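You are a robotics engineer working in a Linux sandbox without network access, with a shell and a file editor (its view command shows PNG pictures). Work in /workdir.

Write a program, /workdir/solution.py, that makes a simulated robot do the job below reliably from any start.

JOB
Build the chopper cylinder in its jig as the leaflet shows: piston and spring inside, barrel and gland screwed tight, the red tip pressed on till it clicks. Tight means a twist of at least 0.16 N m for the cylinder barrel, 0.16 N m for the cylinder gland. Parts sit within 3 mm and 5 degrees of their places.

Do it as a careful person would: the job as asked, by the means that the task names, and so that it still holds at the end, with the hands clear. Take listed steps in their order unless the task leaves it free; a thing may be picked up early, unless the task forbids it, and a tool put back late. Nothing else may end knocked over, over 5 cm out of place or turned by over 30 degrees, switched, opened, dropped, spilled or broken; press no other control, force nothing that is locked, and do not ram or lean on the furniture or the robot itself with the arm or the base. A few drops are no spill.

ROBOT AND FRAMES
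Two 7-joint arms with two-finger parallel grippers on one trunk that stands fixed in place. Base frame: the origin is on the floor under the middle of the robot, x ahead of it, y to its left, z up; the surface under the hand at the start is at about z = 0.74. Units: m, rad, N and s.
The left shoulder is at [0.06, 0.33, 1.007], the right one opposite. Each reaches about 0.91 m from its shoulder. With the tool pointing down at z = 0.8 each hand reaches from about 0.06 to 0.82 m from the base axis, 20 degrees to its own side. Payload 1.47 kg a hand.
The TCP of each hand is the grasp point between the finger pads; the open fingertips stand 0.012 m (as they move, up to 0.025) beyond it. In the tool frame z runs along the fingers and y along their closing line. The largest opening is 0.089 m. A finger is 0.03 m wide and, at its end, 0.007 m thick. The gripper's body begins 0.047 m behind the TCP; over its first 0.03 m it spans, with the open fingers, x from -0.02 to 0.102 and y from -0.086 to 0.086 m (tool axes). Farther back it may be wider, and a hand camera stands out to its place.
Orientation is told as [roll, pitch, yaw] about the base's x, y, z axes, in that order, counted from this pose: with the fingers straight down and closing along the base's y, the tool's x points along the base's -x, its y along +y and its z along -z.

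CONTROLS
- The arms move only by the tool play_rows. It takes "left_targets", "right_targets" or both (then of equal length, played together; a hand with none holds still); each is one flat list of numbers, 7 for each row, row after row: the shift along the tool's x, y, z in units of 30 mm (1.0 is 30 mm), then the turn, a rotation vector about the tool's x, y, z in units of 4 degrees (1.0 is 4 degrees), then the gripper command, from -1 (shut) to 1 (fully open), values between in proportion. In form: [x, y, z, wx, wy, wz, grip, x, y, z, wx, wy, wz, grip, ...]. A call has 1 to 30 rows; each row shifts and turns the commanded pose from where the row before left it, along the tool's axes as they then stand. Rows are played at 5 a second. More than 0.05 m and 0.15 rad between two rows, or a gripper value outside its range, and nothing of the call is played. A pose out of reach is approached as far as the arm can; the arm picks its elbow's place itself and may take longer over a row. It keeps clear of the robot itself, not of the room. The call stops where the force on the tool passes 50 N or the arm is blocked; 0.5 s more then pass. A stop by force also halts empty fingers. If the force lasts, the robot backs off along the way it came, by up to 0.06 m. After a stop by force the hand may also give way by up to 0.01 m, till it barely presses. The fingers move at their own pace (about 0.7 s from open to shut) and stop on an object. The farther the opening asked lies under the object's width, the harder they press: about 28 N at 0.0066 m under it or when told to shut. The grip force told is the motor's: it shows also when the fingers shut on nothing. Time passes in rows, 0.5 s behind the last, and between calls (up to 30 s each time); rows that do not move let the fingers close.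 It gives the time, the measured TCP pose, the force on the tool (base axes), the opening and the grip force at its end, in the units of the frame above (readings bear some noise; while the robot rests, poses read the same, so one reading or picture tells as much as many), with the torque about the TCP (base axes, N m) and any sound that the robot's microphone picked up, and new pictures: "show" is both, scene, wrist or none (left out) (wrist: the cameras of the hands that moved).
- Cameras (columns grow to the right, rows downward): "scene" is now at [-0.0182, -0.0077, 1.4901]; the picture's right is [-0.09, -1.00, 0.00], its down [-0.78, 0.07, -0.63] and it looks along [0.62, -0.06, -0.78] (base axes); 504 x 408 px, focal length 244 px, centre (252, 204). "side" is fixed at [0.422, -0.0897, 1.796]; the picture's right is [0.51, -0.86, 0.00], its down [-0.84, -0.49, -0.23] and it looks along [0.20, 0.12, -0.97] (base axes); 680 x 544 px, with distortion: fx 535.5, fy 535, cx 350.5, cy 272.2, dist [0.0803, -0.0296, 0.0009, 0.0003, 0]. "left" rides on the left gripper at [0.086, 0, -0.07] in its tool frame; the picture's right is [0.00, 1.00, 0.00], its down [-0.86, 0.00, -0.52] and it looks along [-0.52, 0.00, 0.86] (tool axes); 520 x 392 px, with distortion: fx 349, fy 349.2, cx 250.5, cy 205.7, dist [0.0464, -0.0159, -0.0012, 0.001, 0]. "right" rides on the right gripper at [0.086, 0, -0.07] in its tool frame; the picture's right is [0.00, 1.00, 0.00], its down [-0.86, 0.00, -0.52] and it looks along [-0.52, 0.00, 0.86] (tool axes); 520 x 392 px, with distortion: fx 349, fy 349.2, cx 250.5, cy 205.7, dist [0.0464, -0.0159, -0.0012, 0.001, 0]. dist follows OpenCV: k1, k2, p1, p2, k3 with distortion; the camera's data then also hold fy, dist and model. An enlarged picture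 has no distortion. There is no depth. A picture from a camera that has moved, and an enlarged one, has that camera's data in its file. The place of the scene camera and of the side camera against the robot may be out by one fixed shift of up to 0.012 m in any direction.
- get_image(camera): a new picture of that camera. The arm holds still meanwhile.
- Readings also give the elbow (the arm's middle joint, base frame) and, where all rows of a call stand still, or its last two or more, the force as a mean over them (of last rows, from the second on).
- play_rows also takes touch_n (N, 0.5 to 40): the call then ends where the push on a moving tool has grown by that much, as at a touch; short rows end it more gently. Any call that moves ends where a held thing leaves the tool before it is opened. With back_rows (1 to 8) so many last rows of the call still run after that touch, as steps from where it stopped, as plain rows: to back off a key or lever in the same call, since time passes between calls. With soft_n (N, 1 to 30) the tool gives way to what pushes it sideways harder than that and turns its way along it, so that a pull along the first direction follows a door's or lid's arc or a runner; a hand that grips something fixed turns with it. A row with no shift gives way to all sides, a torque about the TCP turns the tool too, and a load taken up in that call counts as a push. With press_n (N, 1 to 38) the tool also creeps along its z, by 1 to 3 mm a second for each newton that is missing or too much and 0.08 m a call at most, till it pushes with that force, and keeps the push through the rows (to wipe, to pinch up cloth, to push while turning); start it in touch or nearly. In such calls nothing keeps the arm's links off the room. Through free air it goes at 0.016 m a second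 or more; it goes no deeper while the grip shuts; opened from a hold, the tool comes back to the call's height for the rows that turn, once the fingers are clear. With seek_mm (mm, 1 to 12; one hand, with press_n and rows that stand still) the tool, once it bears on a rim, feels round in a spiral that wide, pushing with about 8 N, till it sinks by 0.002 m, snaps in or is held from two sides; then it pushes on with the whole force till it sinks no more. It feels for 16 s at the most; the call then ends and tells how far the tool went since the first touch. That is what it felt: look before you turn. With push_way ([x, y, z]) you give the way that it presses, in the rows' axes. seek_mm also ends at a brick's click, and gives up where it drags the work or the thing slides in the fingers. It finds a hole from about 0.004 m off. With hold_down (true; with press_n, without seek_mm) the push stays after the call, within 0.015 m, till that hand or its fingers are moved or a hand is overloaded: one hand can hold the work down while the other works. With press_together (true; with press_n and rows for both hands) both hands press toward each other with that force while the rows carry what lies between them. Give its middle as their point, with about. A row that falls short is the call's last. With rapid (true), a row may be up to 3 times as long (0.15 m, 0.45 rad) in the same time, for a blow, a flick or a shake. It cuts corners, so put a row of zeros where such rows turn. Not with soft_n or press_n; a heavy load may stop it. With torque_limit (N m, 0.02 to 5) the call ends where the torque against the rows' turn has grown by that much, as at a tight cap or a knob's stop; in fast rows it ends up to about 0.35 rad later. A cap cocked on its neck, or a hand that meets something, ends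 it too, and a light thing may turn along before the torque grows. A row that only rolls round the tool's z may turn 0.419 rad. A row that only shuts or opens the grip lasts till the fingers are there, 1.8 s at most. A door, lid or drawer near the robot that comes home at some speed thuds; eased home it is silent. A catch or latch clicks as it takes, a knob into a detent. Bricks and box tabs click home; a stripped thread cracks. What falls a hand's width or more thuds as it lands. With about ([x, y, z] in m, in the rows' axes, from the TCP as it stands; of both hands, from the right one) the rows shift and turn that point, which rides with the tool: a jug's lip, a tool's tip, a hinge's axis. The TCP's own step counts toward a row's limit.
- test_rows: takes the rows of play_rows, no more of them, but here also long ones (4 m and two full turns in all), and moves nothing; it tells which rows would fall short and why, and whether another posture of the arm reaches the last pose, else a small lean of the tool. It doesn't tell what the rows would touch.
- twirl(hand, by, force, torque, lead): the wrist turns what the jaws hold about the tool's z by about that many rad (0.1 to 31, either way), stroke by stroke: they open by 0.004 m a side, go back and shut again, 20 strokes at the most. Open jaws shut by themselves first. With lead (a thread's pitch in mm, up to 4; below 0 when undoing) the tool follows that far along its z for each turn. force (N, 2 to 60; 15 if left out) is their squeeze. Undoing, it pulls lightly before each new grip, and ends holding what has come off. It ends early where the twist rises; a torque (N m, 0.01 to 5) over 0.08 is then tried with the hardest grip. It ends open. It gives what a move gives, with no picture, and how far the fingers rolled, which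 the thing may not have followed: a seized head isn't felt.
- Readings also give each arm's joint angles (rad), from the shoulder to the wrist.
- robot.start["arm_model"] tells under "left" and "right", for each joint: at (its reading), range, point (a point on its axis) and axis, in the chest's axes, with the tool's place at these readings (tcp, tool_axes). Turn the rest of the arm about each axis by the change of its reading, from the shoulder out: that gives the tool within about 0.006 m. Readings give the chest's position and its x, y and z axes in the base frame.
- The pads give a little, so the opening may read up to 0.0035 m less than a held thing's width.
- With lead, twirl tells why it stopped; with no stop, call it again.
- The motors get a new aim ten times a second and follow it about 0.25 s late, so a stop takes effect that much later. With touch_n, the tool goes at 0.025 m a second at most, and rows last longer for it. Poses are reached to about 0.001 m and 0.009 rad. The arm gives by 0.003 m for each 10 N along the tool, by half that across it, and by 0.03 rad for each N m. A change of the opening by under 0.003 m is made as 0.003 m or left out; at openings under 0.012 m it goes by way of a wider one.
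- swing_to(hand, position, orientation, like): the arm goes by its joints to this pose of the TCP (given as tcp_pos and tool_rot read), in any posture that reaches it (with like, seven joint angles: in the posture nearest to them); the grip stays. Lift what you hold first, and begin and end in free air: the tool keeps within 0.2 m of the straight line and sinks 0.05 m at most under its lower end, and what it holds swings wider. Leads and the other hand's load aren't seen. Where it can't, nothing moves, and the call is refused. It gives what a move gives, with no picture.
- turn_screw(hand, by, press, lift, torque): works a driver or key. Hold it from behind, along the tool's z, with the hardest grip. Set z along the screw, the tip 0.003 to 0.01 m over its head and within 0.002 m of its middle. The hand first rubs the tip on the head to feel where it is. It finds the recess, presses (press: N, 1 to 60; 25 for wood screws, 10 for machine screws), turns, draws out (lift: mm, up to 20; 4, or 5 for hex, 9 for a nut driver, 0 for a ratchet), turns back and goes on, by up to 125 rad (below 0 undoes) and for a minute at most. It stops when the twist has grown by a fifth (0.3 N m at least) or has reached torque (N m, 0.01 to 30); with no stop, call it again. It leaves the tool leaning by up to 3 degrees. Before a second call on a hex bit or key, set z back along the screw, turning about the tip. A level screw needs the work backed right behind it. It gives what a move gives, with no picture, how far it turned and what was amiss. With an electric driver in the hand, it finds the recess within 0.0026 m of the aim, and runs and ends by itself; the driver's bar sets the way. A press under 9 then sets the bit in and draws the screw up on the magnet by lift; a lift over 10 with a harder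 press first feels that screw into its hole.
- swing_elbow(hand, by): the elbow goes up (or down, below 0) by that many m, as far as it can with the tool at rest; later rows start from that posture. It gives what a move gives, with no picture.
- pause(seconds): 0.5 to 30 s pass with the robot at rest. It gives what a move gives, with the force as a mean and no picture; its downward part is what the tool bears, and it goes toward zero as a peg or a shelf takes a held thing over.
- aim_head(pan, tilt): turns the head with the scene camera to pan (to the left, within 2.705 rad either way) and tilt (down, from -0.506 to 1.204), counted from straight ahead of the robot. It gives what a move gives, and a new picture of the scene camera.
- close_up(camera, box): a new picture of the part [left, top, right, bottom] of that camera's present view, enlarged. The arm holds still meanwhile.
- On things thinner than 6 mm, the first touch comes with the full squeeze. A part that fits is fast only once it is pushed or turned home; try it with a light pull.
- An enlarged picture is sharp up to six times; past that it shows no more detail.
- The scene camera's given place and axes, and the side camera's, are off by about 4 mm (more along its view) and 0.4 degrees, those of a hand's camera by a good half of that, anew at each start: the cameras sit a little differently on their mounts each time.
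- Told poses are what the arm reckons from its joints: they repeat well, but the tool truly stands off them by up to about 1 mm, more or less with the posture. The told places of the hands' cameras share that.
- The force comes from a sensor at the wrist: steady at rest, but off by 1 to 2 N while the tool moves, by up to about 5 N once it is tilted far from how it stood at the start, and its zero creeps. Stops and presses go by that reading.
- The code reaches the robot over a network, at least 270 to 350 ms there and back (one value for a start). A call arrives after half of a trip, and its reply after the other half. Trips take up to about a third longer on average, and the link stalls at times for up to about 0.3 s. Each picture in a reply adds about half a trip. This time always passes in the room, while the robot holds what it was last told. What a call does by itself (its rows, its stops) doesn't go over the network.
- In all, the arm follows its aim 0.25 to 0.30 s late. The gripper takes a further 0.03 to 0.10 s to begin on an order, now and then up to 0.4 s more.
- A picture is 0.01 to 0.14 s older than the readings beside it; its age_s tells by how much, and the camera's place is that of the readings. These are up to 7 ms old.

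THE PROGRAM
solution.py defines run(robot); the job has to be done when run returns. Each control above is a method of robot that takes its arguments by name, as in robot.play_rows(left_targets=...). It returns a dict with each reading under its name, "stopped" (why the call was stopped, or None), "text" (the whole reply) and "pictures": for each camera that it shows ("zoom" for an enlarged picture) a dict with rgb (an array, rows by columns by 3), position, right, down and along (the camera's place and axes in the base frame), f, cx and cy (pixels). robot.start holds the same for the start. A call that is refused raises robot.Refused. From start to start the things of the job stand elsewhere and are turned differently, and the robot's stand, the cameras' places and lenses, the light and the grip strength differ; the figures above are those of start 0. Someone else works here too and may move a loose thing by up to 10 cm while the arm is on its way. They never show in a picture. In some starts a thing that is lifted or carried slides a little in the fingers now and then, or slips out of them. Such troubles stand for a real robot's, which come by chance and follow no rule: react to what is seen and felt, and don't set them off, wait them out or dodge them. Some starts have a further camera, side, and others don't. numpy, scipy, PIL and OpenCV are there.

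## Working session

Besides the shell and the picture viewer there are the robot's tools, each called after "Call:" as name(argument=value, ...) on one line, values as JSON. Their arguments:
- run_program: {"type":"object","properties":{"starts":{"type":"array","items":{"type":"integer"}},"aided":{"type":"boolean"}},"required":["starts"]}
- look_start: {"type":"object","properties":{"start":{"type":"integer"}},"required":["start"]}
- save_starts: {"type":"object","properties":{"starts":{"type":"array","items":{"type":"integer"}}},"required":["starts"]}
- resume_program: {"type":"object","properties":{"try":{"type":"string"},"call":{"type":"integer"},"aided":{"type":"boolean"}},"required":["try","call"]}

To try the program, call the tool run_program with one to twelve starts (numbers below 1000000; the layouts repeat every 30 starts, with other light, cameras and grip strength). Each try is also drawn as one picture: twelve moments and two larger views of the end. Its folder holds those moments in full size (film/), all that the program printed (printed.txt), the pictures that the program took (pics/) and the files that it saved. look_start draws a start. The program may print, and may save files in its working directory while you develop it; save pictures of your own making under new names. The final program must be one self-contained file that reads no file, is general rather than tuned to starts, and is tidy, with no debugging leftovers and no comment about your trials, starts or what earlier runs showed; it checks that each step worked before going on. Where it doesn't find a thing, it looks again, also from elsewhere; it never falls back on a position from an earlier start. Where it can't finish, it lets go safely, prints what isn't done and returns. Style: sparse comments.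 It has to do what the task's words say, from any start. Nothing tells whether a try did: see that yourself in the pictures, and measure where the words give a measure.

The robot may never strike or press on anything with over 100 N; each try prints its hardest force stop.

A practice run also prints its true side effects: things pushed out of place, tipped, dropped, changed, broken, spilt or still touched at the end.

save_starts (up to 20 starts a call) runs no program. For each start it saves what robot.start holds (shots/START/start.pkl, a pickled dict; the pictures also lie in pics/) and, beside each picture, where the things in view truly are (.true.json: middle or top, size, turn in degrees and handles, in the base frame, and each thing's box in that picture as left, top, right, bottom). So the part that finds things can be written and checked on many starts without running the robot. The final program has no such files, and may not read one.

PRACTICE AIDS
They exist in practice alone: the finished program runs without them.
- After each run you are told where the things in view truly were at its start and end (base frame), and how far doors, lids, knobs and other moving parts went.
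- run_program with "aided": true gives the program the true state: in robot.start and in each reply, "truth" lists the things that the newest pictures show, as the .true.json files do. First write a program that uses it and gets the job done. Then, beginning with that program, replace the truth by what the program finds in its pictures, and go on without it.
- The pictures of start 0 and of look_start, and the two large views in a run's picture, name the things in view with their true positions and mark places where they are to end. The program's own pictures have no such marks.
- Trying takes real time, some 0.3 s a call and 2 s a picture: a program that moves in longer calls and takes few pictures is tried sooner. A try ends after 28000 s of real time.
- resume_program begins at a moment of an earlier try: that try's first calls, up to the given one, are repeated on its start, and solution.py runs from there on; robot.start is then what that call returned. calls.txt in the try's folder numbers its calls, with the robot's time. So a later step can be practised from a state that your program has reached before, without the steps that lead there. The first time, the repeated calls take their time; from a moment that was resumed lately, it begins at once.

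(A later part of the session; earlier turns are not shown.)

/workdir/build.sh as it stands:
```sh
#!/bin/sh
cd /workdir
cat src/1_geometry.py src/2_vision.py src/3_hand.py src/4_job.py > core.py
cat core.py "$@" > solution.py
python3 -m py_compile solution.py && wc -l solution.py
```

```bash
cd /workdir; cat src/2_vision.py
```

```text
def disc(radius):
    size = 2 * max(1, int(round(radius))) + 1
    return cv2.getStructuringElement(cv2.MORPH_ELLIPSE, (size, size))


def opened(mask, radius):
    return cv2.morphologyEx(mask.astype(np.uint8), cv2.MORPH_OPEN, disc(radius)) > 0


def blobs(mask, smallest, bridge=0.0):
    """Convex outlines of the patches in a mask, largest first; gaps up to twice bridge are spanned."""
    mask = mask.astype(np.uint8)
    count, labels = cv2.connectedComponents(cv2.dilate(mask, disc(bridge)) if bridge else mask)
    labels[mask == 0] = 0
    sizes = np.bincount(labels[mask > 0], minlength=count)
    return [cv2.convexHull(cv2.findNonZero((labels == i).astype(np.uint8)))[:, 0].astype(float)
            for i in np.argsort(-sizes)[:24] if sizes[i] >= max(smallest, 8)]


def centre_of(hull):
    return (hull.min(0) + hull.max(0)) / 2


def white_balance(rgb):
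    """Channel gains that bring the green bench top to a standard colour."""
    pixels = cv2.blur(rgb, (5, 5))[::4, ::4].reshape(-1, 3).astype(float)
    r, g, b = pixels.T
    green = (g > 1.07 * r) & (g > b) & (g > 35)
    return np.array([80.0, 100.0, 88.5]) / np.median(pixels[green] if green.sum() > 200 else pixels, 0)


class Lens(namedtuple("Lens", "position axes f centre")):
    """A pinhole camera; the columns of axes are the picture's right, down and line of sight."""

    @classmethod
    def of(cls, picture):
        axes = np.array([picture["right"], picture["down"], picture["along"]]).T
        return cls(np.array(picture["position"]), axes, picture["f"], np.array([picture["cx"], picture["cy"]]))

    def corrected(self, error):
        return self._replace(position=self.position + self.axes @ error[:3], axes=self.axes @ turn(error[3:]))

    def matrix(self):
        return np.array([[self.f, 0, self.centre[0]], [0, self.f, self.centre[1]], [0, 0, 1]]) @ self.axes.T

    def project(self, points):
        local = (points - self.position) @ self.axes
        return self.centre + self.f * local[..., :2] / np.maximum(local[..., 2:], 1e-3)

    def on_plane(self, pixel, z):
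        ray = self.axes @ np.r_[(pixel - self.centre) / self.f, 1.0]
        return self.position + ray * (z - self.position[2]) / min(ray[2], -1e-3)

    def scale(self, point):
        """Pixels per metre at a point."""
        return self.f / max((point - self.position) @ self.axes[:, 2], 0.02)

    def misfit(self, hull, points):
        """How far an outline lies outside that of some points, in millimetres, in each direction of the picture."""
        model = self.project(points)
        return 1000 * ((hull @ COMPASS.T).max(0) + 0.3 - (model @ COMPASS.T).max(0)) / self.scale(points.mean(0))

    def fit(self, hull, body, pose_of, guess):
        """The mean misfit and the pose_of(parameters) at which the points of body(pose) match an outline best."""
        def residual(step):
            return self.misfit(hull, body(pose_of(guess + step)))

        grain = max(0.3, 700 / self.scale(pose_of(guess).base))
        step = least_squares(residual, 0 * guess, loss="soft_l1", f_scale=grain, x_scale="jac", max_nfev=25).x
        return np.abs(residual(step)).mean(), pose_of(guess + step)


class View:
    """A colour-balanced picture with its lens."""

    def __init__(self, rgb, lens, gains):
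        self.lens = lens
        rgb = cv2.GaussianBlur(rgb.astype(np.float32), (0, 0), 0.9) * gains.astype(np.float32)
        self.light = rgb.mean(2)
        r, g, b = np.moveaxis(np.log(rgb + 6), 2, 0)
        green = (g - (r + b) / 2 > 0.085) & (g - r > 0.07) & (b - g < 0.1)
        self.masks = {
            "green": green,
            "blue": (b - g > 0.20) & (b - r > 0.45),
            "red": (r - g > 0.45) & (r - b > 0.45) & (g - b < 0.35),
            "yellow": (g - b > 0.50) & (r - g > -0.08),
            "grey": ~green & (np.abs(r - g) < 0.2) & (np.abs(b - g) < 0.2),
        }

    def cover(self, points, margin=0.0):
        """The pixels that the convex body of some points hides, with a margin in metres."""
        hull = cv2.convexHull(np.clip(self.lens.project(points), -5000, 5000).astype(np.int32))
        mask = cv2.fillConvexPoly(np.zeros(self.light.shape, np.uint8), hull, 1)
        if margin > 0:
            cv2.polylines(mask, [hull], True, 1, max(1, int(2 * margin * self.lens.scale(points.mean(0)))))
        return mask > 0

    def sample(self, image, points):
        pixels = self.lens.project(points.reshape(1, -1, 3)).astype(np.float32)
        return cv2.remap(image.astype(np.float32), pixels, None, cv2.INTER_LINEAR)[0]

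    def shows(self, name, pose):
        """Tells whether there is some of a part's colour where it should be."""
        inside = self.cover(ring_points(PARTS[name].outline, pose))
        return self.masks[PARTS[name].colour][inside].sum() > 0.2 * max(inside.sum(), 50)

    def patches(self, name, allowed, near):
        """Outlines of the patches in a part's colour."""
        part, scale = PARTS[name], self.lens.scale(near)
        mask = self.masks[part.colour] & allowed
        if name == "gland":
            mask = opened(mask & (self.light > 70), 0.002 * scale)
        bridges = [0.0025] if name in SYMMETRIC else [0.0, 0.003]
        return [hull for bridge in bridges for hull in blobs(mask, (0.009 * scale) ** 2, bridge * scale)]

    def boss(self, near):
        """Outline and top centre of the light disc on the black foot, or None."""
        def standing(xy):
            return Pose(np.r_[xy, BOSS_TOP], UP)

        found, scale, body = [], self.lens.scale(near), partial(ring_points, BOSS)
        patches = [blobs(opened(self.masks["grey"] & (self.light > level), 0.002 * scale), (0.02 * scale) ** 2)
                   for level in (85, 130)]
        for hull in sum(patches, []):
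            misfit, pose = self.lens.fit(hull, body, standing, self.lens.on_plane(centre_of(hull), BOSS_TOP)[:2])
            around = self.sample(self.light, ring_points([(0.0225, -0.010)], pose))
            if misfit < 2.5 and np.percentile(around, 65) < 0.7 * max(100, self.sample(self.light, pose.base)[0]):
                whole = (self.light > 1.25 * np.median(around)) & ~self.masks["green"] & self.cover(body(pose), 0.004)
                for hull in blobs(opened(whole, 0.002 * scale), 0)[:1]:
                    found.append((*self.lens.fit(hull, body, standing, pose.base[:2]), hull))
        if found:
            _, pose, hull = min(found, key=lambda f: f[0])
            return hull, pose.base

    def share(self, name, boss):
        """How much of a part's colour shows at its place in the jig, on the side that lies open to view."""
        radius, low, high = SIGNS[name][:3]
        points = ring_points([(radius, z) for z in np.linspace(low, high, 10)], Pose(boss, UP))
        far = (points - boss)[:, :2] @ (boss - self.lens.position)[:2] > 0
        return self.sample(self.masks[PARTS[name].colour], points if name == "piston" else points[far]).mean()

    def eye(self, name, pose):
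        """Checks a pose by the dark spot in the end that faces the camera; gives a penalty and a better pose."""
        part, facing = PARTS[name], pose.axis @ unit(self.lens.position - middle(name, pose))
        radius, z = (part.eyes[1], part.height) if facing > 0 else (part.eyes[0], 0.0)
        end = self.cover(ring_points([(0.4 * part.width, z)], pose))
        if abs(facing) < 0.35 or end.sum() < 50 or (name, stance(pose)) == ("tip", "lying"):
            return 0.1, pose
        scale = self.lens.scale(pose.base + z * pose.axis)
        spots = blobs(end & (self.light < 0.55 * np.percentile(self.light[end], 80)), (0.005 * scale) ** 2)
        seen = np.ptp(spots[0] @ COMPASS.T, axis=0).max() / 2 / scale if spots else 0.0
        if name == "gland" and abs(seen - radius) < 0.0012:
            pose = self.lens.fit(spots[0], partial(ring_points, [(radius, z)]),
                                 lambda x: resting(name, x, pose.axis), middle(name, pose)[:2])[1]
        return np.clip(abs(seen - radius) / (0.001 if name == "gland" else 0.005) - 0.5, 0, 1.5), pose

    def rod_direction(self, head):
        """The direction in which a bright rod lies from a piston's head at this place, or None."""
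        angles = np.radians(np.arange(360))
        along, across = np.array(list(product(np.arange(0.02, 0.095, 0.005), (-0.004, -0.002, 0, 0.002, 0.004)))).T
        points = np.array([head + np.outer(along, heading(a) - 0.105 * UP) + np.outer(across, heading(a + np.pi / 2))
                           for a in angles])
        score = self.sample(~self.masks["green"] & (self.light > 70), points).reshape(360, -1).mean(1)
        near = (score > score.max() - 0.1) & (np.cos(angles - angles[np.argmax(score)]) > 0.97)
        return np.angle(np.exp(1j * angles[near]).sum()) if score.max() > 0.6 else None

    def explain(self, name, hull):
        """The misfit and the resting pose of a part that explain an outline best."""
        part, fits = PARTS[name], []
        for dim, axis in product(part.dims, (UP, -UP) if part.eyes else (UP,)):
            body = partial(outline, name, dim)
            guess = self.lens.on_plane(centre_of(hull), body(resting(name, (0, 0), UP))[:, 2].mean())[:2]
            fits.append(self.lens.fit(hull, body, partial(resting, name, axis=axis), guess))
        centre = self.lens.on_plane(centre_of(hull), TABLE + max(part.solid)[0])
        if name == "piston":
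            way = self.rod_direction(centre)
            if way is not None:
                guess = (centre + 0.045 * heading(way))[:2]
                fits.append(self.lens.fit(hull, body, partial(lying, name, direction=way), guess))
        else:
            def fallen(x):
                return lying(name, x[:2], x[2])

            guesses, ends = [np.r_[centre[:2], a] for a in YAWS], (0, np.pi) if part.eyes else (0,)
            for body in [partial(outline, name, dim) for dim in ((0.0, 0.026) if name == "gland" else (0.0,))]:
                guess = min(guesses, key=lambda x: self.lens.misfit(hull, body(fallen(x))).std())
                fits += [self.lens.fit(hull, body, fallen, guess + [0, 0, end]) for end in ends]
        if part.eyes:
            checks = [self.eye(name, pose) for _, pose in fits]
            fits = [(misfit + penalty, pose) for (misfit, _), (penalty, pose) in zip(fits, checks)]
        return min(fits, key=lambda f: f[0])


class Camera:
    """Takes undistorted, enlarged pictures and keeps what is known of its mount."""

    def __init__(self, link, name):
        picture = link.readings["pictures"][name]
        self.link, self.name = link, name
        self.size = np.array(picture["rgb"].shape[1::-1])
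        self.gains = white_balance(picture["rgb"])
        self.error = np.zeros(6)

    def shoot(self, pixels=None):
        """The picture and told lens of a box around some pixels, or of the whole view."""
        low, high = np.zeros(2), self.size
        if pixels is not None:
            span = self.size * np.clip((np.ptp(pixels, axis=0) / self.size).max(), 1 / 6, 1)
            low = np.clip(centre_of(pixels) - span / 2, 0, self.size - span)
            high = low + span
        box = [int(round(v)) for v in (*low, *high)]
        picture = self.link.call("close_up", camera=self.name, box=box)["pictures"]["zoom"]
        return picture["rgb"], Lens.of(picture)

    def view(self, pixels=None):
        rgb, lens = self.shoot(pixels)
        if pixels is None:
            self.gains = white_balance(rgb)
        return View(rgb, lens.corrected(self.error), self.gains)


class Bench:
    """What stands where: the jig, the parts, and big things such as the leaflet."""

    NEAR, FAR, SIDE, GRAIN = 0.22, 1.10, 0.56, 0.00125

    def __init__(self):
        self.parts, self.close, self.inspected = {}, {}, {}
        self.built, self.either_way = [], set(SYMMETRIC)
        self.boss = self.jig_axes = self.map = self.walls = self.top = None

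    def stitch(self, shots, shift):
        """One straight-down view of the bench top from several pictures taken at one place."""
        position = shots[0][1].position
        axes = np.array([[0.0, -1, 0], [-1, 0, 0], [0, 0, -1]])
        centre = np.array([self.SIDE - position[1], self.FAR - position[0]]) / self.GRAIN
        lens = Lens(position + shift, axes, (position[2] - TABLE) / self.GRAIN, centre)
        size = (int(2 * self.SIDE / self.GRAIN), int((self.FAR - self.NEAR) / self.GRAIN))
        rgb = np.zeros((size[1], size[0], 3), np.uint8)
        for tile, tile_lens in shots:
            warp = lens.matrix() @ np.linalg.inv(tile_lens.matrix())
            cv2.warpPerspective(tile, warp, size, rgb, borderMode=cv2.BORDER_TRANSPARENT)
        return View(rgb, lens, white_balance(rgb))

    def chart(self, view):
        """Maps the distance to big things at the back and to the edges of the bench top."""
        solid = ~view.masks["green"]
        core = opened(solid, 0.05 / self.GRAIN)
        for name, pose in self.parts.items():
            solid &= ~view.cover(ring_points(solid_rings(name), pose), 0.004)
        big = core | solid & (cv2.dilate(core.astype(np.uint8), disc(0.023 / self.GRAIN)) > 0)
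        big = opened(big & ~self.jig_cover(view, 0.02), 0.01 / self.GRAIN).astype(np.uint8)
        big[[0, -1]] = 1
        self.top = cv2.distanceTransform(1 - big, cv2.DIST_L2, 5) * self.GRAIN
        big[int((self.FAR - 0.5) / self.GRAIN):] = 0
        outside, inside = (cv2.distanceTransform(m, cv2.DIST_L2, 5) for m in (1 - big, big))
        self.map, self.walls = view.lens, (outside - inside) * self.GRAIN

    def place_jig(self, view, boss):
        """Turns the jig's plate about the boss till it matches the picture."""
        grid = np.array(list(product(np.linspace(-0.06, 0.06, 25), np.linspace(-0.035, 0.035, 15), [-0.034])))
        turns = [turn(UP * a) for a in np.radians(np.arange(-180, 0, 3))]
        green = [view.sample(view.masks["green"], boss + grid @ R.T).mean() for R in turns]
        self.boss, self.jig_axes = boss, turns[int(np.argmin(green))]

    def shift(self, by):
        """Moves all that the head has seen, to agree with a closer look."""
        self.boss, self.map = self.boss + by, self.map._replace(position=self.map.position + by)
        self.parts = {name: pose._replace(base=pose.base + by) for name, pose in self.parts.items()}

    def jig_cover(self, view, margin):
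        cover = np.zeros(view.light.shape, bool)
        for length, width, top in JIG:
            corners = np.array(list(product((-length, length), (-width, width), (TABLE, top))))
            cover |= view.cover(corners @ self.jig_axes.T + self.boss * [1, 1, 0], margin)
        return cover

    def build_in(self, name):
        self.parts[name] = Pose(self.boss + UP * PARTS[name].home, UP)
        self.built.append(name)

    def lookup(self, chart, points):
        """The value of a chart under each point."""
        flat = np.concatenate([points[..., :2], np.full(points.shape[:-1] + (1,), TABLE)], -1)
        column, row = np.moveaxis(self.map.project(flat).astype(int), -1, 0)
        return chart[row.clip(0, chart.shape[0] - 1), column.clip(0, chart.shape[1] - 1)]

    def clearance(self, centres, radii, skip=()):
        """The smallest gap between each set of spheres and the things on the bench."""
        height = centres[..., 2] - TABLE
        gap = np.where(height < 1.2 * radii, -1.0, 1.0)
        if self.map is None:
            return gap.min(-1)
        # The leaflet leans back, so there is more room higher up.
        wall = self.lookup(self.walls, centres - 0.25 * height[..., None] * [1, 0, 0])
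        gap = np.minimum(gap, np.maximum(wall - np.minimum(0.005 + 0.07 * height, 0.012), height - 0.28))
        local = np.abs((centres - self.boss) @ self.jig_axes)
        for length, width, top in JIG:
            beyond = np.stack([local[..., 0] - length, local[..., 1] - width, centres[..., 2] - top], -1)
            gap = np.minimum(gap, np.linalg.norm(np.maximum(beyond, 0), axis=-1))
        for name, pose in self.parts.items():
            if name not in skip:
                offset = centres - pose.base
                along = offset @ pose.axis
                out = np.linalg.norm(offset - along[..., None] * pose.axis, axis=-1)
                for r, low, high in PARTS[name].solid:
                    ends = np.maximum(np.maximum(low - along, along - high), 0)
                    gap = np.minimum(gap, np.hypot(np.maximum(out - r, 0), ends))
        return (gap - radii).min(-1)

    def way_out(self, name):
        """A short slide over the bench top that leads a part into the open."""
        body = ring_points(solid_rings(name), self.parts[name]) + UP * 0.002
        ways, room = np.array([heading(yaw) for yaw in YAWS]), 0.0
        for distance in (0.01, 0.03, 0.06):
            moved = body + distance * ways[:, None]
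            gap = np.minimum(self.clearance(moved, 0.0, [name]), self.lookup(self.top, moved).min(1) - 0.02)
            room += np.minimum(gap, 0.05) - 0.1 * (gap == 0)
        return 0.06 * ways[np.argmax(room)]

    def note(self, name, pose, close=False):
        """Keeps a sighting; one from afar does not overrule a close one at the same place."""
        if close:
            self.close[name] = pose
        agrees = name in self.close and not differs(name, pose, self.close[name], 0.008)
        self.parts[name] = self.close[name] if agrees else pose
        if name in self.inspected and differs(name, pose, self.inspected[name], 0.008):
            del self.inspected[name]

    def forget(self, name):
        for sightings in (self.parts, self.close, self.inspected):
            sightings.pop(name, None)

    def spot(self, view, name, near):
        """The pose of a loose part in a view, or None."""
        colour, limits = PARTS[name].colour, np.array(view.light.shape[::-1]) - 2
        alike = [other for other in PARTS if PARTS[other].colour == colour]
        allowed = ~self.jig_cover(view, 0.004) if name == "gland" else np.ones(view.light.shape, bool)
        for other in set(alike) & set(self.built):
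            allowed &= ~view.cover(ring_points(solid_rings(other), self.parts[other]), 0.004)
        # Things of the same colour may touch the part in the picture, so it is also tried with those cut away.
        fitting = ring_points(FITTING, Pose(self.boss - UP * 0.019, -self.jig_axes[:, 1]))
        regions = [allowed, ~view.cover(fitting, 0.002)]
        if name in self.parts:
            regions.append(view.cover(ring_points(solid_rings(name), self.parts[name]), 0.003))
        hulls = {hull.tobytes(): hull for region in regions for hull in view.patches(name, allowed & region, near)}
        found = []
        for hull in hulls.values():
            under = view.lens.on_plane(centre_of(hull), TABLE + 0.015)
            size = np.ptp(hull, axis=0).max() / view.lens.scale(under)
            whole = hull.min() > 1 and (hull < limits).all()
            if whole and 0.012 < size < 0.12 and self.lookup(self.walls, under) > -0.015:
                fits = {other: view.explain(other, hull) for other in alike if other not in self.built}
                misfit, pose = fits[name]
                tolerated = (2.7 if name == "gland" else 1.4) + 600 / view.lens.scale(under)
                if misfit < tolerated and misfit <= min(fit[0] for fit in fits.values()):
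                    found.append((misfit + 15 * min(apart(name, pose, self.parts.get(name, pose)), 0.15), pose))
        pose = min(found, key=lambda f: f[0])[1] if found else None
        known = self.inspected.get(name)
        if known and view.shows(name, known) and not (pose and stance(pose) == stance(known) == "upright"):
            return known
        turned = pose and name in SYMMETRIC and pose.axis @ self.parts.get(name, pose).axis < -0.1
        return reversed_pose(name, pose) if turned else pose
```

```bash
cd /workdir; cat src/3_hand.py; cat dev/ed.py dev/near.py dev/drops2.py dev/dbg.py
```

```text
class Link:
    """Calls the robot and keeps its newest readings."""

    def __init__(self, robot):
        self.robot, self.readings, self.heard = robot, dict(robot.start), ""

    def call(self, tool, **arguments):
        try:
            reply = getattr(self.robot, tool)(**arguments)
        except self.robot.Refused as refusal:
            raise Refusal(f"{tool} was refused ({refusal})") from refusal
        self.readings.update(reply)
        self.heard += "".join(line for line in reply["text"].splitlines() if "heard" in line)
        return reply


class Hand:
    """One arm with its gripper and camera."""

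    PARKED = np.array([-0.86, -0.65, 0.0, 2.52, 0.0, 1.28])

    def __init__(self, link, bench, side):
        start = link.readings
        self.link, self.bench, self.side = link, bench, side
        self.arm = Arm(start["arm_model"][side], np.array(start["chest position"]))
        self.camera = Camera(link, side)
        lens, (p, R) = Lens.of(start["pictures"][side]), self.pose()
        self.mount = lens._replace(position=(lens.position - p) @ R, axes=R.T @ lens.axes)
        self.opening = OPEN
        self.part = self.held = self.boss = None
        self.goal, self.shunned = None, []

    def read(self, what):
        return np.array(self.link.readings[f"{self.side}_{what}"])

    def pose(self):
        return self.read("tcp_pos"), Rotation.from_euler("xyz", self.read("tool_rot")).as_matrix() @ TOOL_DOWN

    def joints(self):
        return self.read("joint angles")

    def holds(self, name):
        return abs(self.read("gripper_width") - PARTS[name].width + 0.001) < 0.0035

    def held_pose(self):
        p, R = self.pose()
        return Pose(p + R @ self.held.base, R @ self.held.axis)

    def view(self, points=None):
        """A picture from the hand's camera, enlarged around some points if they are given."""
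        p, R = self.pose()
        return self.camera.view(None if points is None else self.mount.project((points - p) @ R))

    def act(self, tool, **arguments):
        """Runs one motion call and tells whether it was stopped."""
        reply = self.link.call(tool, **arguments)
        if self.part and self.read("gripper_width") < PARTS[self.part].width - 0.0045:
            name, self.bench.parts[self.part] = self.part, resting(self.part, self.pose()[0][:2], UP)
            self.part = self.held = None
            self.jaws(PARTS[name].width + PLAY)
            raise Trouble(f"the {name} slipped out of the fingers")
        return bool(reply["stopped"])

    def row(self, shift=(0, 0, 0), spin=(0, 0, 0)):
        grip = np.clip(2 * self.opening / OPEN - 1, -1, 1)
        return [float(v) for v in (*np.divide(shift, 0.03), *np.degrees(spin) / 4, grip)]

    def rows(self, path, step=0.03):
        """Rows that lead from the present pose through the poses of a path."""
        (p, R), rows = self.pose(), []
        for goal, axes in path:
            spin = rotvec(R.T @ axes)
            n = int(max(np.linalg.norm(goal - p) / step, np.linalg.norm(spin) / 0.148)) + 1
            rows += [self.row((goal - p) @ R @ turn(spin * i / n) / n, spin / n) for i in range(n)]
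            p, R = goal, axes
        return rows

    def play(self, rows, **guards):
        for first in range(0, len(rows), 30):
            if self.act("play_rows", **{f"{self.side}_targets": sum(rows[first:first + 30], [])}, **guards):
                return True
        return False

    def move(self, p, R=None, step=0.03, **guards):
        return self.play(self.rows([(p, self.pose()[1] if R is None else R)], step), **guards)

    def approach(self, p, R=None):
        """A straight move near things, which must neither touch nor fall short."""
        for tolerance in (0.002, 0.004):
            if self.move(p, R, touch_n=5):
                raise Trouble("the hand met something on its way")
            if np.linalg.norm(self.pose()[0] - p) < tolerance:
                return
        raise Trouble("the arm fell short")

    def jaws(self, opening):
        self.opening = min(opening, OPEN)
        self.play([self.row()])

    def press(self, force, rows=6, **options):
        """Pushes straight down, whatever the tool's lean."""
        way = [float(v) for v in -self.pose()[1][2]]
        self.play([self.row()] * rows, press_n=force, push_way=way, **options)

    def balls(self):
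        if self.part:
            return np.vstack([hand_spheres(PARTS[self.part].width), part_spheres(self.part, self.held)])
        return hand_spheres(self.opening)

    def rate(self, tracks, axes, opening, skip=(), least=0.003):
        """For tracks of straight moves: the posture at the start of each, and a cost for reach and room."""
        balls = hand_spheres(opening)
        first, cost = self.arm.inverse(tracks[:, 0], axes)
        q, gap = first.copy(), np.full(len(first), 1.0)
        for k in range(tracks.shape[1]):
            live = np.isfinite(cost)
            if not live.any():
                break
            after, more = self.arm.inverse(tracks[live, k], axes[live], q[live]) if k else (q[live], cost[live])
            for s in (0.25, 0.5, 0.75, 1.0) if k else (1.0,):
                spheres = self.arm.spheres(q[live] + s * (after - q[live]), balls)
                gap[live] = np.minimum(gap[live], self.bench.clearance(*spheres, skip))
            jump = np.abs(after - q[live]).max(1) > 1.0
            cost[live], q[live] = np.where(jump, np.inf, np.maximum(cost[live], more)), after
        return first, np.where(gap > least, cost + 2 * np.maximum(0, 1 - gap / 0.025) ** 2, np.inf)

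    def effort(self, q):
        """A cost for going to each posture; those that have not worked out are dearer, so that others get tried."""
        far = np.abs(q - self.joints()).max(1)
        return 0.08 * far + 0.3 * (far > 0.25) + sum(np.abs(q - bad).max(1) < 0.35 for bad in self.shunned)

    def shun(self):
        if self.goal is not None:
            self.shunned.append(self.goal)

    def route(self, goal):
        """Postures that lead to a goal with room to spare; the shoulder lifts and the elbow folds as needed."""
        start, balls = self.joints(), self.balls()

        def gaps(q):
            return self.bench.clearance(*self.arm.spheres(q, balls))

        ends = gaps(np.array([start, goal]))
        best = (-np.inf, None)
        detours = product((0.08, 0.16, 0.3, 0.5), (0, 0.25, 0.5), ((0.5,), (0.15, 0.85), (0, 1)))
        for lift, fold, shares in [(0, 0, ()), *detours]:
            stops = [start + s * (goal - start) + [0, -lift, 0, fold, 0, -0.5 * fold, 0] for s in shares] + [goal]
            if any((q > self.arm.limits[:, 1] - 0.05).any() for q in stops[:-1]):
                continue
            q = np.vstack([np.linspace(a, b, 25) for a, b in zip([start] + stops, stops)])
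            p = self.arm.forward(q)[0]
            wanted = np.minimum(ends[0] + 0.2 * np.linalg.norm(p - p[0], axis=1),
                                ends[1] + 0.2 * np.linalg.norm(p - p[-1], axis=1)).clip(None, 0.03) - 0.003
            spare = (gaps(q) - wanted).min()
            if spare >= 0:
                return stops
            best = max(best, (spare, stops), key=lambda b: b[0])
        if best[0] < -0.018:
            raise Trouble("there is no clear way for the arm")
        return best[1]

    def swing(self, q, splits=3):
        p, R = (v[0] for v in self.arm.forward(q[None])[:2])
        angles = Rotation.from_matrix(R @ TOOL_DOWN).as_euler("xyz")
        try:
            stopped = self.act("swing_to", hand=self.side, position=p.tolist(), orientation=angles.tolist(),
                               like=q.tolist())
        except Refusal:
            stopped = not splits and self.move(p, R)
            if splits:
                self.swing((self.joints() + q) / 2, splits - 1)
                self.swing(q, splits - 1)
        if stopped:
            raise Trouble("the arm was stopped on its way")

    def travel(self, goal):
        if np.abs(goal - self.joints()).max() > 0.02:
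            for q in self.route(goal):
                self.swing(q)

    def park(self):
        if np.abs(self.joints()[:6] - self.PARKED).max() > 0.2:
            self.travel(np.r_[self.PARKED, np.clip(self.joints()[6], -2.0, 2.0)])


def edit(f,*pairs):
    p='/workdir/src/'+f; s=open(p).read()
    for a,b in pairs:
        if isinstance(a,tuple):
            i=s.index(a[0]); j=s.index(a[1],i+1) if a[1] else len(s); s=s[:i]+b+s[j:]
        else:
            assert s.count(a)==1,(s.count(a),a); s=s.replace(a,b)
    open(p,'w').write(s)
exec(open('lib.py').read())
from multiprocessing import Pool
class Fake:
    class Refused(Exception): pass
    def __init__(s,d): s.start=pickle.load(open(d+'/start.pkl','rb'))
class Planned(Exception): pass
def job_of(d):
    R=[r for r in recs(d) if r['camera']=='scene'][:4]
    J=Job(Fake(d)); b=J.bench; v=b.stitch([(r['rgb'],r['lens']) for r in R],np.zeros(3)); c=np.array([0.6,0,TABLE])
    b.place_jig(v,v.boss(c)[1]); b.chart(v); b.parts={k:p for k in PARTS if (p:=b.spot(v,k,c))}; b.chart(v)
    for h in J.hands: h.boss=b.boss; J.link.readings[h.side+'_joint angles']=np.r_[h.PARKED,0]
    def send(h,q): raise Planned(h,q)
    J.send=send
    return J
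def cases(J,rng,n,where):
    b=J.bench; out=[]
    while len(out)<n:
        name=rng.choice(list(PARTS)); xy=np.array([rng.uniform(.45,.86),rng.uniform(-.3,.3)])
        up=rng.random()<(0.15 if name=='barrel' else 0.5)
        pose=resting(name,xy,UP) if up else lying(name,xy,rng.uniform(0,6.28))
        P=ring_points(solid_rings(name),pose); b.parts={}; b.built=[]
        w=b.lookup(b.walls,P-0.25*(P[:,2:]-TABLE)*[1,0,0]).min()
        loc=np.abs((P-b.boss)@b.jig_axes); j=np.hypot(np.maximum(loc[:,0]-.064,0),np.maximum(loc[:,1]-.042,0)).min()
        cj=np.abs((middle(name,pose)-b.boss)@b.jig_axes)
        if w<0.002 or j<0.002 or (cj[0]<.07 and cj[1]<.05): continue
        if (where=='wall' and w<0.04 and xy[0]>.7) or (where=='jig' and j<0.02): out.append((name,pose,w,j))
    return out
def work(a):
    d,where=a; J=job_of(d); b=J.bench; rng=np.random.default_rng(int(d.split('start')[-1])); res=[]
    for name,pose,w,j in cases(J,rng,8,where):
        b.parts={}; b.built=[]
        for k in PARTS:
            if k==name: break
            b.build_in(k)
        b.parts[name]=pose; t=time.process_time()
        if J.choose_grip(name): r='grip'
        else:
            try: J.make_room(name,0.003); r='?'
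            except Planned: r='room'
            except Trouble: r='NONE'
        res.append((where,r,name,stance(pose),middle(name,pose).round(3),pose.axis.round(2),round(w,3),round(j,3),d.split('/')[-1],round(time.process_time()-t,1)))
    return res
if __name__=='__main__':
    from collections import Counter
    res=sum(Pool(2).map(work,[(d,w) for d in runs('028') for w in ('wall','jig')]),[])
    for r in res:
        if r[1]=='NONE': print(*r)
    print(sorted(Counter(r[:2] for r in res).items()), max(r[-1] for r in res))
_pick = Job.pick
_dropped = set()
def _pick2(self, name):
    hand = _pick(self, name)
    if name in _dropped:
        return hand
    _dropped.add(name)
    b = self.bench
    rng = np.random.default_rng(int(abs(hand.pose()[0][0]) * 1e5))
    where = 'wall' if rng.random() < 0.65 else 'jig'
    for _ in range(400):
        spot = np.array([rng.uniform(.5, .85), rng.uniform(-.3, .3), TABLE + 0.02])
        loc = np.abs((spot - b.boss) @ b.jig_axes); r = 0.02 + PARTS[name].height / 3
        d = b.lookup(b.walls, spot) if where == 'wall' else np.hypot(max(loc[0] - .064, 0), max(loc[1] - .042, 0))
        if not r - 0.01 < d < r + 0.005: continue
        axes = np.array([tool_axes(y, rng.uniform(-0.9, 0.9)) for y in YAWS])
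        body = ring_points(solid_rings(name), hand.held)
        low = (body @ axes.transpose(0, 2, 1))[:, :, 2].min(1)
        p = spot * [1, 1, 0] - axes @ middle(name, hand.held) * [1, 1, 0] + np.outer(TABLE + 0.02 - low, UP)
        tracks = np.stack([p - axes[:, :, 2] * 0.08 + UP * 0.04, p], 1)
        q, cost = hand.rate(tracks, axes, PARTS[name].width + 0.016)
        balls = part_spheres(name, hand.held)
        cost[b.clearance(p[:, None] + balls[:, :3] @ axes.transpose(0, 2, 1), balls[:, 3]) < 0] = np.inf
        if np.isfinite(cost).any(): break
    else:
        return hand
    k = np.argmin(cost)
    self.send(hand, q[k]); hand.approach(p[k], axes[k])
    say('HARNESS drops', name, where)
    hand.jaws(PARTS[name].width + 0.008) if False else None
    part = hand.part; hand.part = None
    hand.jaws(PARTS[name].width + 0.016); b.parts[name] = resting(name, hand.pose()[0][:2], UP)
    raise Trouble(f'harness dropped the {name} by the {where}')
Job.pick = _pick2


# ---- development logging ----
import pickle, time, traceback
np.set_printoptions(precision=4, suppress=True, linewidth=200)
_log = open('log.txt', 'w', buffering=1)
_rec = open('rec.pkl', 'wb')
_names = {'barrel': 'cylinder barrel', 'piston': 'piston with rod', 'spring': 'return spring', 'gland': 'cylinder gland', 'tip': 'rod tip', 'foot': 'cylinder foot'}
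_state = dict(n=0, truth={}, tag='')
def say(*a): print(*a, file=_log)
_link_call = Link.call
def _call(self, tool, **k):
    try:
        reply = _link_call(self, tool, **k)
    except Refusal as e:
        say('      refused', tool, e); raise
    self.readings.update(reply); _state['n'] += 1
    for t in reply.get('truth') or []:
        _state['truth'][t['name']] = dict(t, n=_state['n'])
    side = k.get('hand') or ('left' if 'left_targets' in k else 'right' if 'right_targets' in k else None)
    if side:
        r = self.readings
        extra = [x for x in reply['text'].split('\n') if not x.startswith(('time', 'left_', 'right_', 'chest', 'head', 'left joints', 'right joints', 'stops so far'))]
        opts = {a: b for a, b in k.items() if a in ('touch_n', 'press_n', 'seek_mm', 'torque_limit')}
        say(f"      [{_state['n']}] {r['time']} {tool[:5]} {side[0]} n={len(k.get(side + '_targets', [])) // 7} {opts or ''} p={r[side + '_tcp_pos']} F={r[side + '_contact_force']} Tz={r[side + '_torque'][2]} w={r[side + '_gripper_width']}", ' | '.join(e[:150] for e in extra))
    for cam, pic in (reply.get('pictures') or {}).items():
        if cam == 'zoom':
            pickle.dump(dict(n=_state['n'], tag=_state['tag'], camera=k.get('camera'), png=cv2.imencode('.png', pic['rgb'][..., ::-1])[1], lens=tuple(Lens.of(pic)), truth=reply.get('truth'),
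                             read={a: b for a, b in self.readings.items() if a not in ('pictures', 'text', 'arm_model', 'truth')}, error=_state.get('job') and {h.side: h.camera.error for h in _state['job'].hands},
                             held=_state.get('job') and {h.side: h.part and (h.part, tuple(h.held)) for h in _state['job'].hands}), _rec); _rec.flush()
            say(f"      [{_state['n']}] picture {k.get('camera')} {_state['tag']}")
    return reply
Link.call = _call
def truth_of(name):
    t = _state['truth'].get(_names[name])
    return t if t and _state['n'] - t['n'] < 2 else None
def versus(name, pose):
    t = truth_of(name)
    if t is None or pose is None: return ''
    return f"true {t['centre']} tilt {t['tilt']} yaw {t['yaw']} err_mm {((middle(name, pose) - t['centre']) * 1000).round(1)} axis {pose.axis.round(2)}"
def wrap(cls, method, after=None):
    inner = getattr(cls, method)
    def outer(self, *a, **k):
        label = ' '.join(x.side if isinstance(x, Hand) else x for x in a if isinstance(x, (Hand, str)))
        old, _state['tag'] = _state['tag'], f'{method} {label}'
        if cls is Job: _state['job'] = self
        say(f'> {method} {label}'); t = time.process_time()
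        try:
            out = inner(self, *a, **k)
        except Trouble as e:
            say(f'! {method}: {e}'); raise
        finally:
            _state['tag'] = old
        if after: say(f'< {method} {label} ({time.process_time() - t:.1f}s)', after(self, out, *a))
        return out
    setattr(cls, method, outer)
def _lean(R): return np.degrees(np.arctan2(-R[2, 0], -R[2, 2])).round()
def _yaw(R): return np.degrees(np.arctan2(R[1, 1], R[0, 1]) - np.pi / 2).round() % 360
wrap(Job, 'survey', lambda s, o, *a: '\n'.join([str(o) + str(s.bench.boss) + str(s.bench.jig_axes[:, 0] if s.bench.boss is not None else '')] + [f'    {n} {versus(n, p)}' for n, p in s.bench.parts.items()]))
wrap(Job, 'calibrate', lambda s, o, h: f"boss {h.boss} error {h.camera.error * 1000} foot {(_state['truth'].get('cylinder foot') or {}).get('centre')}")
wrap(Job, 'look', lambda s, o, h, n: f'{o} {versus(n, s.bench.parts.get(n))}')
wrap(Job, 'measure', lambda s, o, h, n: f'{bool(o)} {versus(n, s.bench.parts.get(n))}')
wrap(Job, 'choose_grip', lambda s, o, n, *a: o and f'{o[0].side} yaw {_yaw(o[3])} lean {_lean(o[3])} q {o[1].round(2)}')
wrap(Job, 'choose_sweep', lambda s, o, n: f'{o[0].side} {np.degrees(o[2:]).round()} q {o[1].round(2)}')
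for m in ('search', 'pick', 'put_down', 'screw', 'click', 'let_go'): wrap(Job, m)
wrap(Job, 'insert', lambda s, o, h: o)
_run = run
def run(robot):
    pickle.dump({k: v for k, v in robot.start.items()}, open('start.pkl', 'wb'))
    try:
        _run(robot)
    except Exception:
        say(traceback.format_exc()); raise
```

```bash
cd /workdir; ./build.sh; cp -r src dev/src_v3; awk 'length>120' solution.py | wc -l; grep -n "open(" solution.py; ls runs | sed 's/.*_start//' | sort -n | uniq | tr '\n' ' '
```

```text
1408 solution.py
0
0 1 2 3 4 5 6 7 8 9 10 11 12 13 14 15 16 17 18 19 20 21 22 23 24 25 26 27 28 29 
```

Call:
run_program(starts=[30,31,32,33,34,35,36,37,38,39,40,41])

```text
start 30: the program ran to its end; ended at 619 s after 256 calls; force stops 0; side effects: none; picture: runs/032_start30/film.png
truly, at the start (base frame, m): piston with rod middle [0.643, 0.183, 0.792], turned 67.0 degrees; return spring middle [0.579, -0.18, 0.758], turned 35.0 degrees; cylinder barrel middle [0.494, 0.024, 0.76], turned -179.0 degrees; cylinder gland middle [0.667, -0.228, 0.753], turned -167.0 degrees; rod tip middle [0.572, -0.119, 0.749], turned 23.0 degrees; cylinder foot middle [0.624, 0.05, 0.768], turned -90.0 degrees
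truly, at the end (base frame, m): piston with rod middle [0.63, 0.05, 0.836], turned 65.0 degrees; return spring middle [0.63, 0.05, 0.816], turned 76.0 degrees; cylinder barrel middle [0.63, 0.05, 0.809], turned 92.0 degrees; cylinder gland middle [0.63, 0.05, 0.849], turned -156.0 degrees; rod tip middle [0.63, 0.05, 0.887], turned 30.0 degrees
The cylinder is built.

start 31: the program ran to its end; ended at 621 s after 284 calls; force stops 0; side effects: none; picture: runs/032_start31/film.png
truly, at the start (base frame, m): piston with rod middle [0.54, 0.318, 0.792], turned -147.0 degrees; return spring middle [0.522, 0.096, 0.758], turned -89.0 degrees; cylinder barrel middle [0.721, 0.212, 0.76], turned -52.0 degrees; cylinder gland middle [0.724, -0.06, 0.753], turned 8.0 degrees; rod tip middle [0.613, -0.09, 0.749], turned -11.0 degrees; cylinder foot middle [0.624, 0.1, 0.768], turned -90.0 degrees
truly, at the end (base frame, m): piston with rod middle [0.63, 0.1, 0.836], turned 169.0 degrees; return spring middle [0.632, 0.101, 0.816], turned -92.0 degrees; cylinder barrel middle [0.63, 0.1, 0.809], turned 120.0 degrees; cylinder gland middle [0.63, 0.1, 0.849], turned 30.0 degrees; rod tip middle [0.63, 0.1, 0.887], turned 17.0 degrees
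Trying again: the piston slipped out of the fingers.
The cylinder is built.

start 32: the program ran to its end; ended at 535 s after 218 calls; force stops 0; side effects: none; picture: runs/032_start32/film.png
truly, at the start (base frame, m): piston with rod middle [0.673, 0.071, 0.792], turned 33.0 degrees; return spring middle [0.695, -0.296, 0.758], turned -95.0 degrees; cylinder barrel middle [0.57, -0.005, 0.76], turned 168.0 degrees; cylinder gland middle [0.763, -0.287, 0.753], turned -124.0 degrees; rod tip middle [0.803, 0.034, 0.749], turned -35.0 degrees; cylinder foot middle [0.673, -0.05, 0.768], turned -90.0 degrees
truly, at the end (base frame, m): piston with rod middle [0.68, -0.05, 0.836], turned 34.0 degrees; return spring middle [0.678, -0.05, 0.816], turned -97.0 degrees; cylinder barrel middle [0.68, -0.05, 0.809], turned -141.0 degrees; cylinder gland middle [0.68, -0.05, 0.849], turned -85.0 degrees; rod tip middle [0.68, -0.05, 0.887], turned -48.0 degrees
The cylinder is built.

start 33: the program ran to its end; ended at 531 s after 218 calls; force stops 0; side effects: none; picture: runs/032_start33/film.png
truly, at the start (base frame, m): piston with rod middle [0.622, 0.267, 0.792], turned -60.0 degrees; return spring middle [0.72, 0.325, 0.758], turned -44.0 degrees; cylinder barrel middle [0.76, 0.175, 0.76], turned -171.0 degrees; cylinder gland middle [0.635, -0.031, 0.753], turned 127.0 degrees; rod tip middle [0.657, -0.145, 0.749], turned 28.0 degrees; cylinder foot middle [0.624, 0.15, 0.768], turned -90.0 degrees
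truly, at the end (base frame, m): piston with rod middle [0.63, 0.149, 0.836], turned -76.0 degrees; return spring middle [0.629, 0.15, 0.816], turned -73.0 degrees; cylinder barrel middle [0.63, 0.15, 0.809], turned 171.0 degrees; cylinder gland middle [0.63, 0.15, 0.849], turned 133.0 degrees; rod tip middle [0.63, 0.149, 0.887], turned 44.0 degrees
The cylinder is built.

start 34: the program ran to its end; ended at 538 s after 220 calls; force stops 0; side effects: none; picture: runs/032_start34/film.png
truly, at the start (base frame, m): piston with rod middle [0.631, 0.191, 0.792], turned 42.0 degrees; return spring middle [0.633, -0.162, 0.758], turned -132.0 degrees; cylinder barrel middle [0.426, 0.122, 0.76], turned 47.0 degrees; cylinder gland middle [0.737, -0.018, 0.753], turned -67.0 degrees; rod tip middle [0.525, -0.155, 0.749], turned -3.0 degrees; cylinder foot middle [0.624, 0.05, 0.768], turned -90.0 degrees
truly, at the end (base frame, m): piston with rod middle [0.63, 0.049, 0.836], turned 42.0 degrees; return spring middle [0.629, 0.05, 0.816], turned -131.0 degrees; cylinder barrel middle [0.63, 0.05, 0.809], turned 160.0 degrees; cylinder gland middle [0.63, 0.05, 0.849], turned -40.0 degrees; rod tip middle [0.63, 0.049, 0.887], turned 15.0 degrees
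The cylinder is built.

start 35: the program ran to its end; ended at 506 s after 228 calls; force stops 0; side effects: none; picture: runs/032_start35/film.png
truly, at the start (base frame, m): piston with rod middle [0.521, -0.061, 0.792], turned 32.0 degrees; return spring middle [0.64, -0.003, 0.758], turned -152.0 degrees; cylinder barrel middle [0.549, 0.328, 0.76], turned -54.0 degrees; cylinder gland middle [0.589, 0.222, 0.753], turned -2.0 degrees; rod tip middle [0.702, -0.112, 0.749], turned -149.0 degrees; cylinder foot middle [0.674, 0.1, 0.768], turned -90.0 degrees
truly, at the end (base frame, m): piston with rod middle [0.679, 0.101, 0.836], turned 32.0 degrees; return spring middle [0.68, 0.102, 0.816], turned -140.0 degrees; cylinder barrel middle [0.68, 0.1, 0.809], turned 170.0 degrees; cylinder gland middle [0.68, 0.1, 0.849], turned 33.0 degrees; rod tip middle [0.679, 0.1, 0.887], turned -132.0 degrees
The cylinder is built.

start 36: the program ran to its end; ended at 519 s after 217 calls; force stops 0; side effects: none; picture: runs/032_start36/film.png
truly, at the start (base frame, m): piston with rod middle [0.505, 0.075, 0.792], turned 47.0 degrees; return spring middle [0.596, 0.229, 0.758], turned -76.0 degrees; cylinder barrel middle [0.519, 0.01, 0.76], turned 8.0 degrees; cylinder gland middle [0.611, 0.157, 0.753], turned 173.0 degrees; rod tip middle [0.652, -0.049, 0.749], turned 133.0 degrees; cylinder foot middle [0.624, 0.05, 0.768], turned -90.0 degrees; leaflet middle [0.834, -0.029, 0.873], turned -82.0 degrees
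truly, at the end (base frame, m): piston with rod middle [0.631, 0.05, 0.836], turned 77.0 degrees; return spring middle [0.631, 0.049, 0.816], turned -111.0 degrees; cylinder barrel middle [0.63, 0.05, 0.809], turned -127.0 degrees; cylinder gland middle [0.63, 0.05, 0.849], turned -164.0 degrees; rod tip middle [0.631, 0.05, 0.887], turned 135.0 degrees
The cylinder is built.

start 37: the program ran to its end; ended at 695 s after 284 calls; force stops 0; side effects: none; picture: runs/032_start37/film.png
truly, at the start (base frame, m): piston with rod middle [0.654, 0.331, 0.792], turned 171.0 degrees; return spring middle [0.673, 0.218, 0.758], turned -173.0 degrees; cylinder barrel middle [0.582, 0.095, 0.76], turned 59.0 degrees; cylinder gland middle [0.708, -0.186, 0.753], turned 172.0 degrees; rod tip middle [0.719, -0.029, 0.749], turned -180.0 degrees; cylinder foot middle [0.674, 0.1, 0.768], turned -90.0 degrees
truly, at the end (base frame, m): piston with rod middle [0.68, 0.099, 0.836], turned 123.0 degrees; return spring middle [0.68, 0.099, 0.816], turned 175.0 degrees; cylinder barrel middle [0.68, 0.1, 0.809], turned -126.0 degrees; cylinder gland middle [0.68, 0.1, 0.849], turned -180.0 degrees; rod tip middle [0.68, 0.1, 0.887], turned 24.0 degrees
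Trying again: the gland slipped out of the fingers.
Trying again: the tip slipped out of the fingers.
The cylinder is built.

start 38: the program ran to its end; ended at 576 s after 239 calls; force stops 0; side effects: none; picture: runs/032_start38/film.png
truly, at the start (base frame, m): piston with rod middle [0.756, -0.189, 0.792], turned -66.0 degrees; return spring middle [0.497, -0.136, 0.758], turned -43.0 degrees; cylinder barrel middle [0.558, 0.193, 0.76], turned -142.0 degrees; cylinder gland middle [0.571, -0.164, 0.753], turned -158.0 degrees; rod tip middle [0.437, 0.028, 0.749], turned -107.0 degrees; cylinder foot middle [0.623, 0.0, 0.768], turned -90.0 degrees
truly, at the end (base frame, m): piston with rod middle [0.63, 0.0, 0.836], turned -65.0 degrees; return spring middle [0.631, 0.0, 0.816], turned -48.0 degrees; cylinder barrel middle [0.63, 0.0, 0.809], turned -133.0 degrees; cylinder gland middle [0.63, 0.0, 0.849], turned -105.0 degrees; rod tip middle [0.63, 0.0, 0.887], turned -167.0 degrees
The cylinder is built.

start 39: the program ran to its end; ended at 551 s after 230 calls; force stops 0; side effects: none; picture: runs/032_start39/film.png
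truly, at the start (base frame, m): piston with rod middle [0.5, 0.047, 0.792], turned 127.0 degrees; return spring middle [0.722, -0.003, 0.758], turned -125.0 degrees; cylinder barrel middle [0.688, 0.19, 0.76], turned -114.0 degrees; cylinder gland middle [0.712, -0.121, 0.753], turned 44.0 degrees; rod tip middle [0.736, 0.1, 0.749], turned -124.0 degrees; cylinder foot middle [0.624, 0.05, 0.768], turned -90.0 degrees
truly, at the end (base frame, m): piston with rod middle [0.63, 0.05, 0.836], turned 96.0 degrees; return spring middle [0.632, 0.051, 0.816], turned -165.0 degrees; cylinder barrel middle [0.63, 0.05, 0.809], turned -55.0 degrees; cylinder gland middle [0.63, 0.05, 0.849], turned 82.0 degrees; rod tip middle [0.63, 0.05, 0.887], turned -154.0 degrees
The cylinder is built.

start 40: the program ran to its end; ended at 601 s after 251 calls; force stops 0; side effects: none; picture: runs/032_start40/film.png
truly, at the start (base frame, m): piston with rod middle [0.783, 0.104, 0.792], turned -10.0 degrees; return spring middle [0.577, -0.177, 0.758], turned -51.0 degrees; cylinder barrel middle [0.43, 0.157, 0.76], turned -159.0 degrees; cylinder gland middle [0.759, -0.193, 0.753], turned 146.0 degrees; rod tip middle [0.54, -0.104, 0.749], turned 175.0 degrees; cylinder foot middle [0.624, 0.05, 0.768], turned -90.0 degrees
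truly, at the end (base frame, m): piston with rod middle [0.63, 0.05, 0.836], turned -23.0 degrees; return spring middle [0.629, 0.05, 0.816], turned -19.0 degrees; cylinder barrel middle [0.63, 0.05, 0.809], turned -134.0 degrees; cylinder gland middle [0.63, 0.05, 0.849], turned -173.0 degrees; rod tip middle [0.63, 0.05, 0.887], turned -152.0 degrees
The cylinder is built.

start 41: the program ran to its end; ended at 521 s after 227 calls; force stops 0; side effects: none; picture: runs/032_start41/film.png
truly, at the start (base frame, m): piston with rod middle [0.772, 0.14, 0.792], turned 135.0 degrees; return spring middle [0.64, -0.295, 0.758], turned -98.0 degrees; cylinder barrel middle [0.669, -0.162, 0.76], turned 117.0 degrees; cylinder gland middle [0.501, -0.212, 0.753], turned -18.0 degrees; rod tip middle [0.581, -0.153, 0.749], turned 81.0 degrees; cylinder foot middle [0.623, -0.05, 0.768], turned -90.0 degrees
truly, at the end (base frame, m): piston with rod middle [0.631, -0.05, 0.836], turned 113.0 degrees; return spring middle [0.631, -0.049, 0.816], turned -86.0 degrees; cylinder barrel middle [0.63, -0.05, 0.809], turned -133.0 degrees; cylinder gland middle [0.63, -0.05, 0.849], turned 53.0 degrees; rod tip middle [0.631, -0.05, 0.887], turned 92.0 degrees
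The cylinder is built.
```

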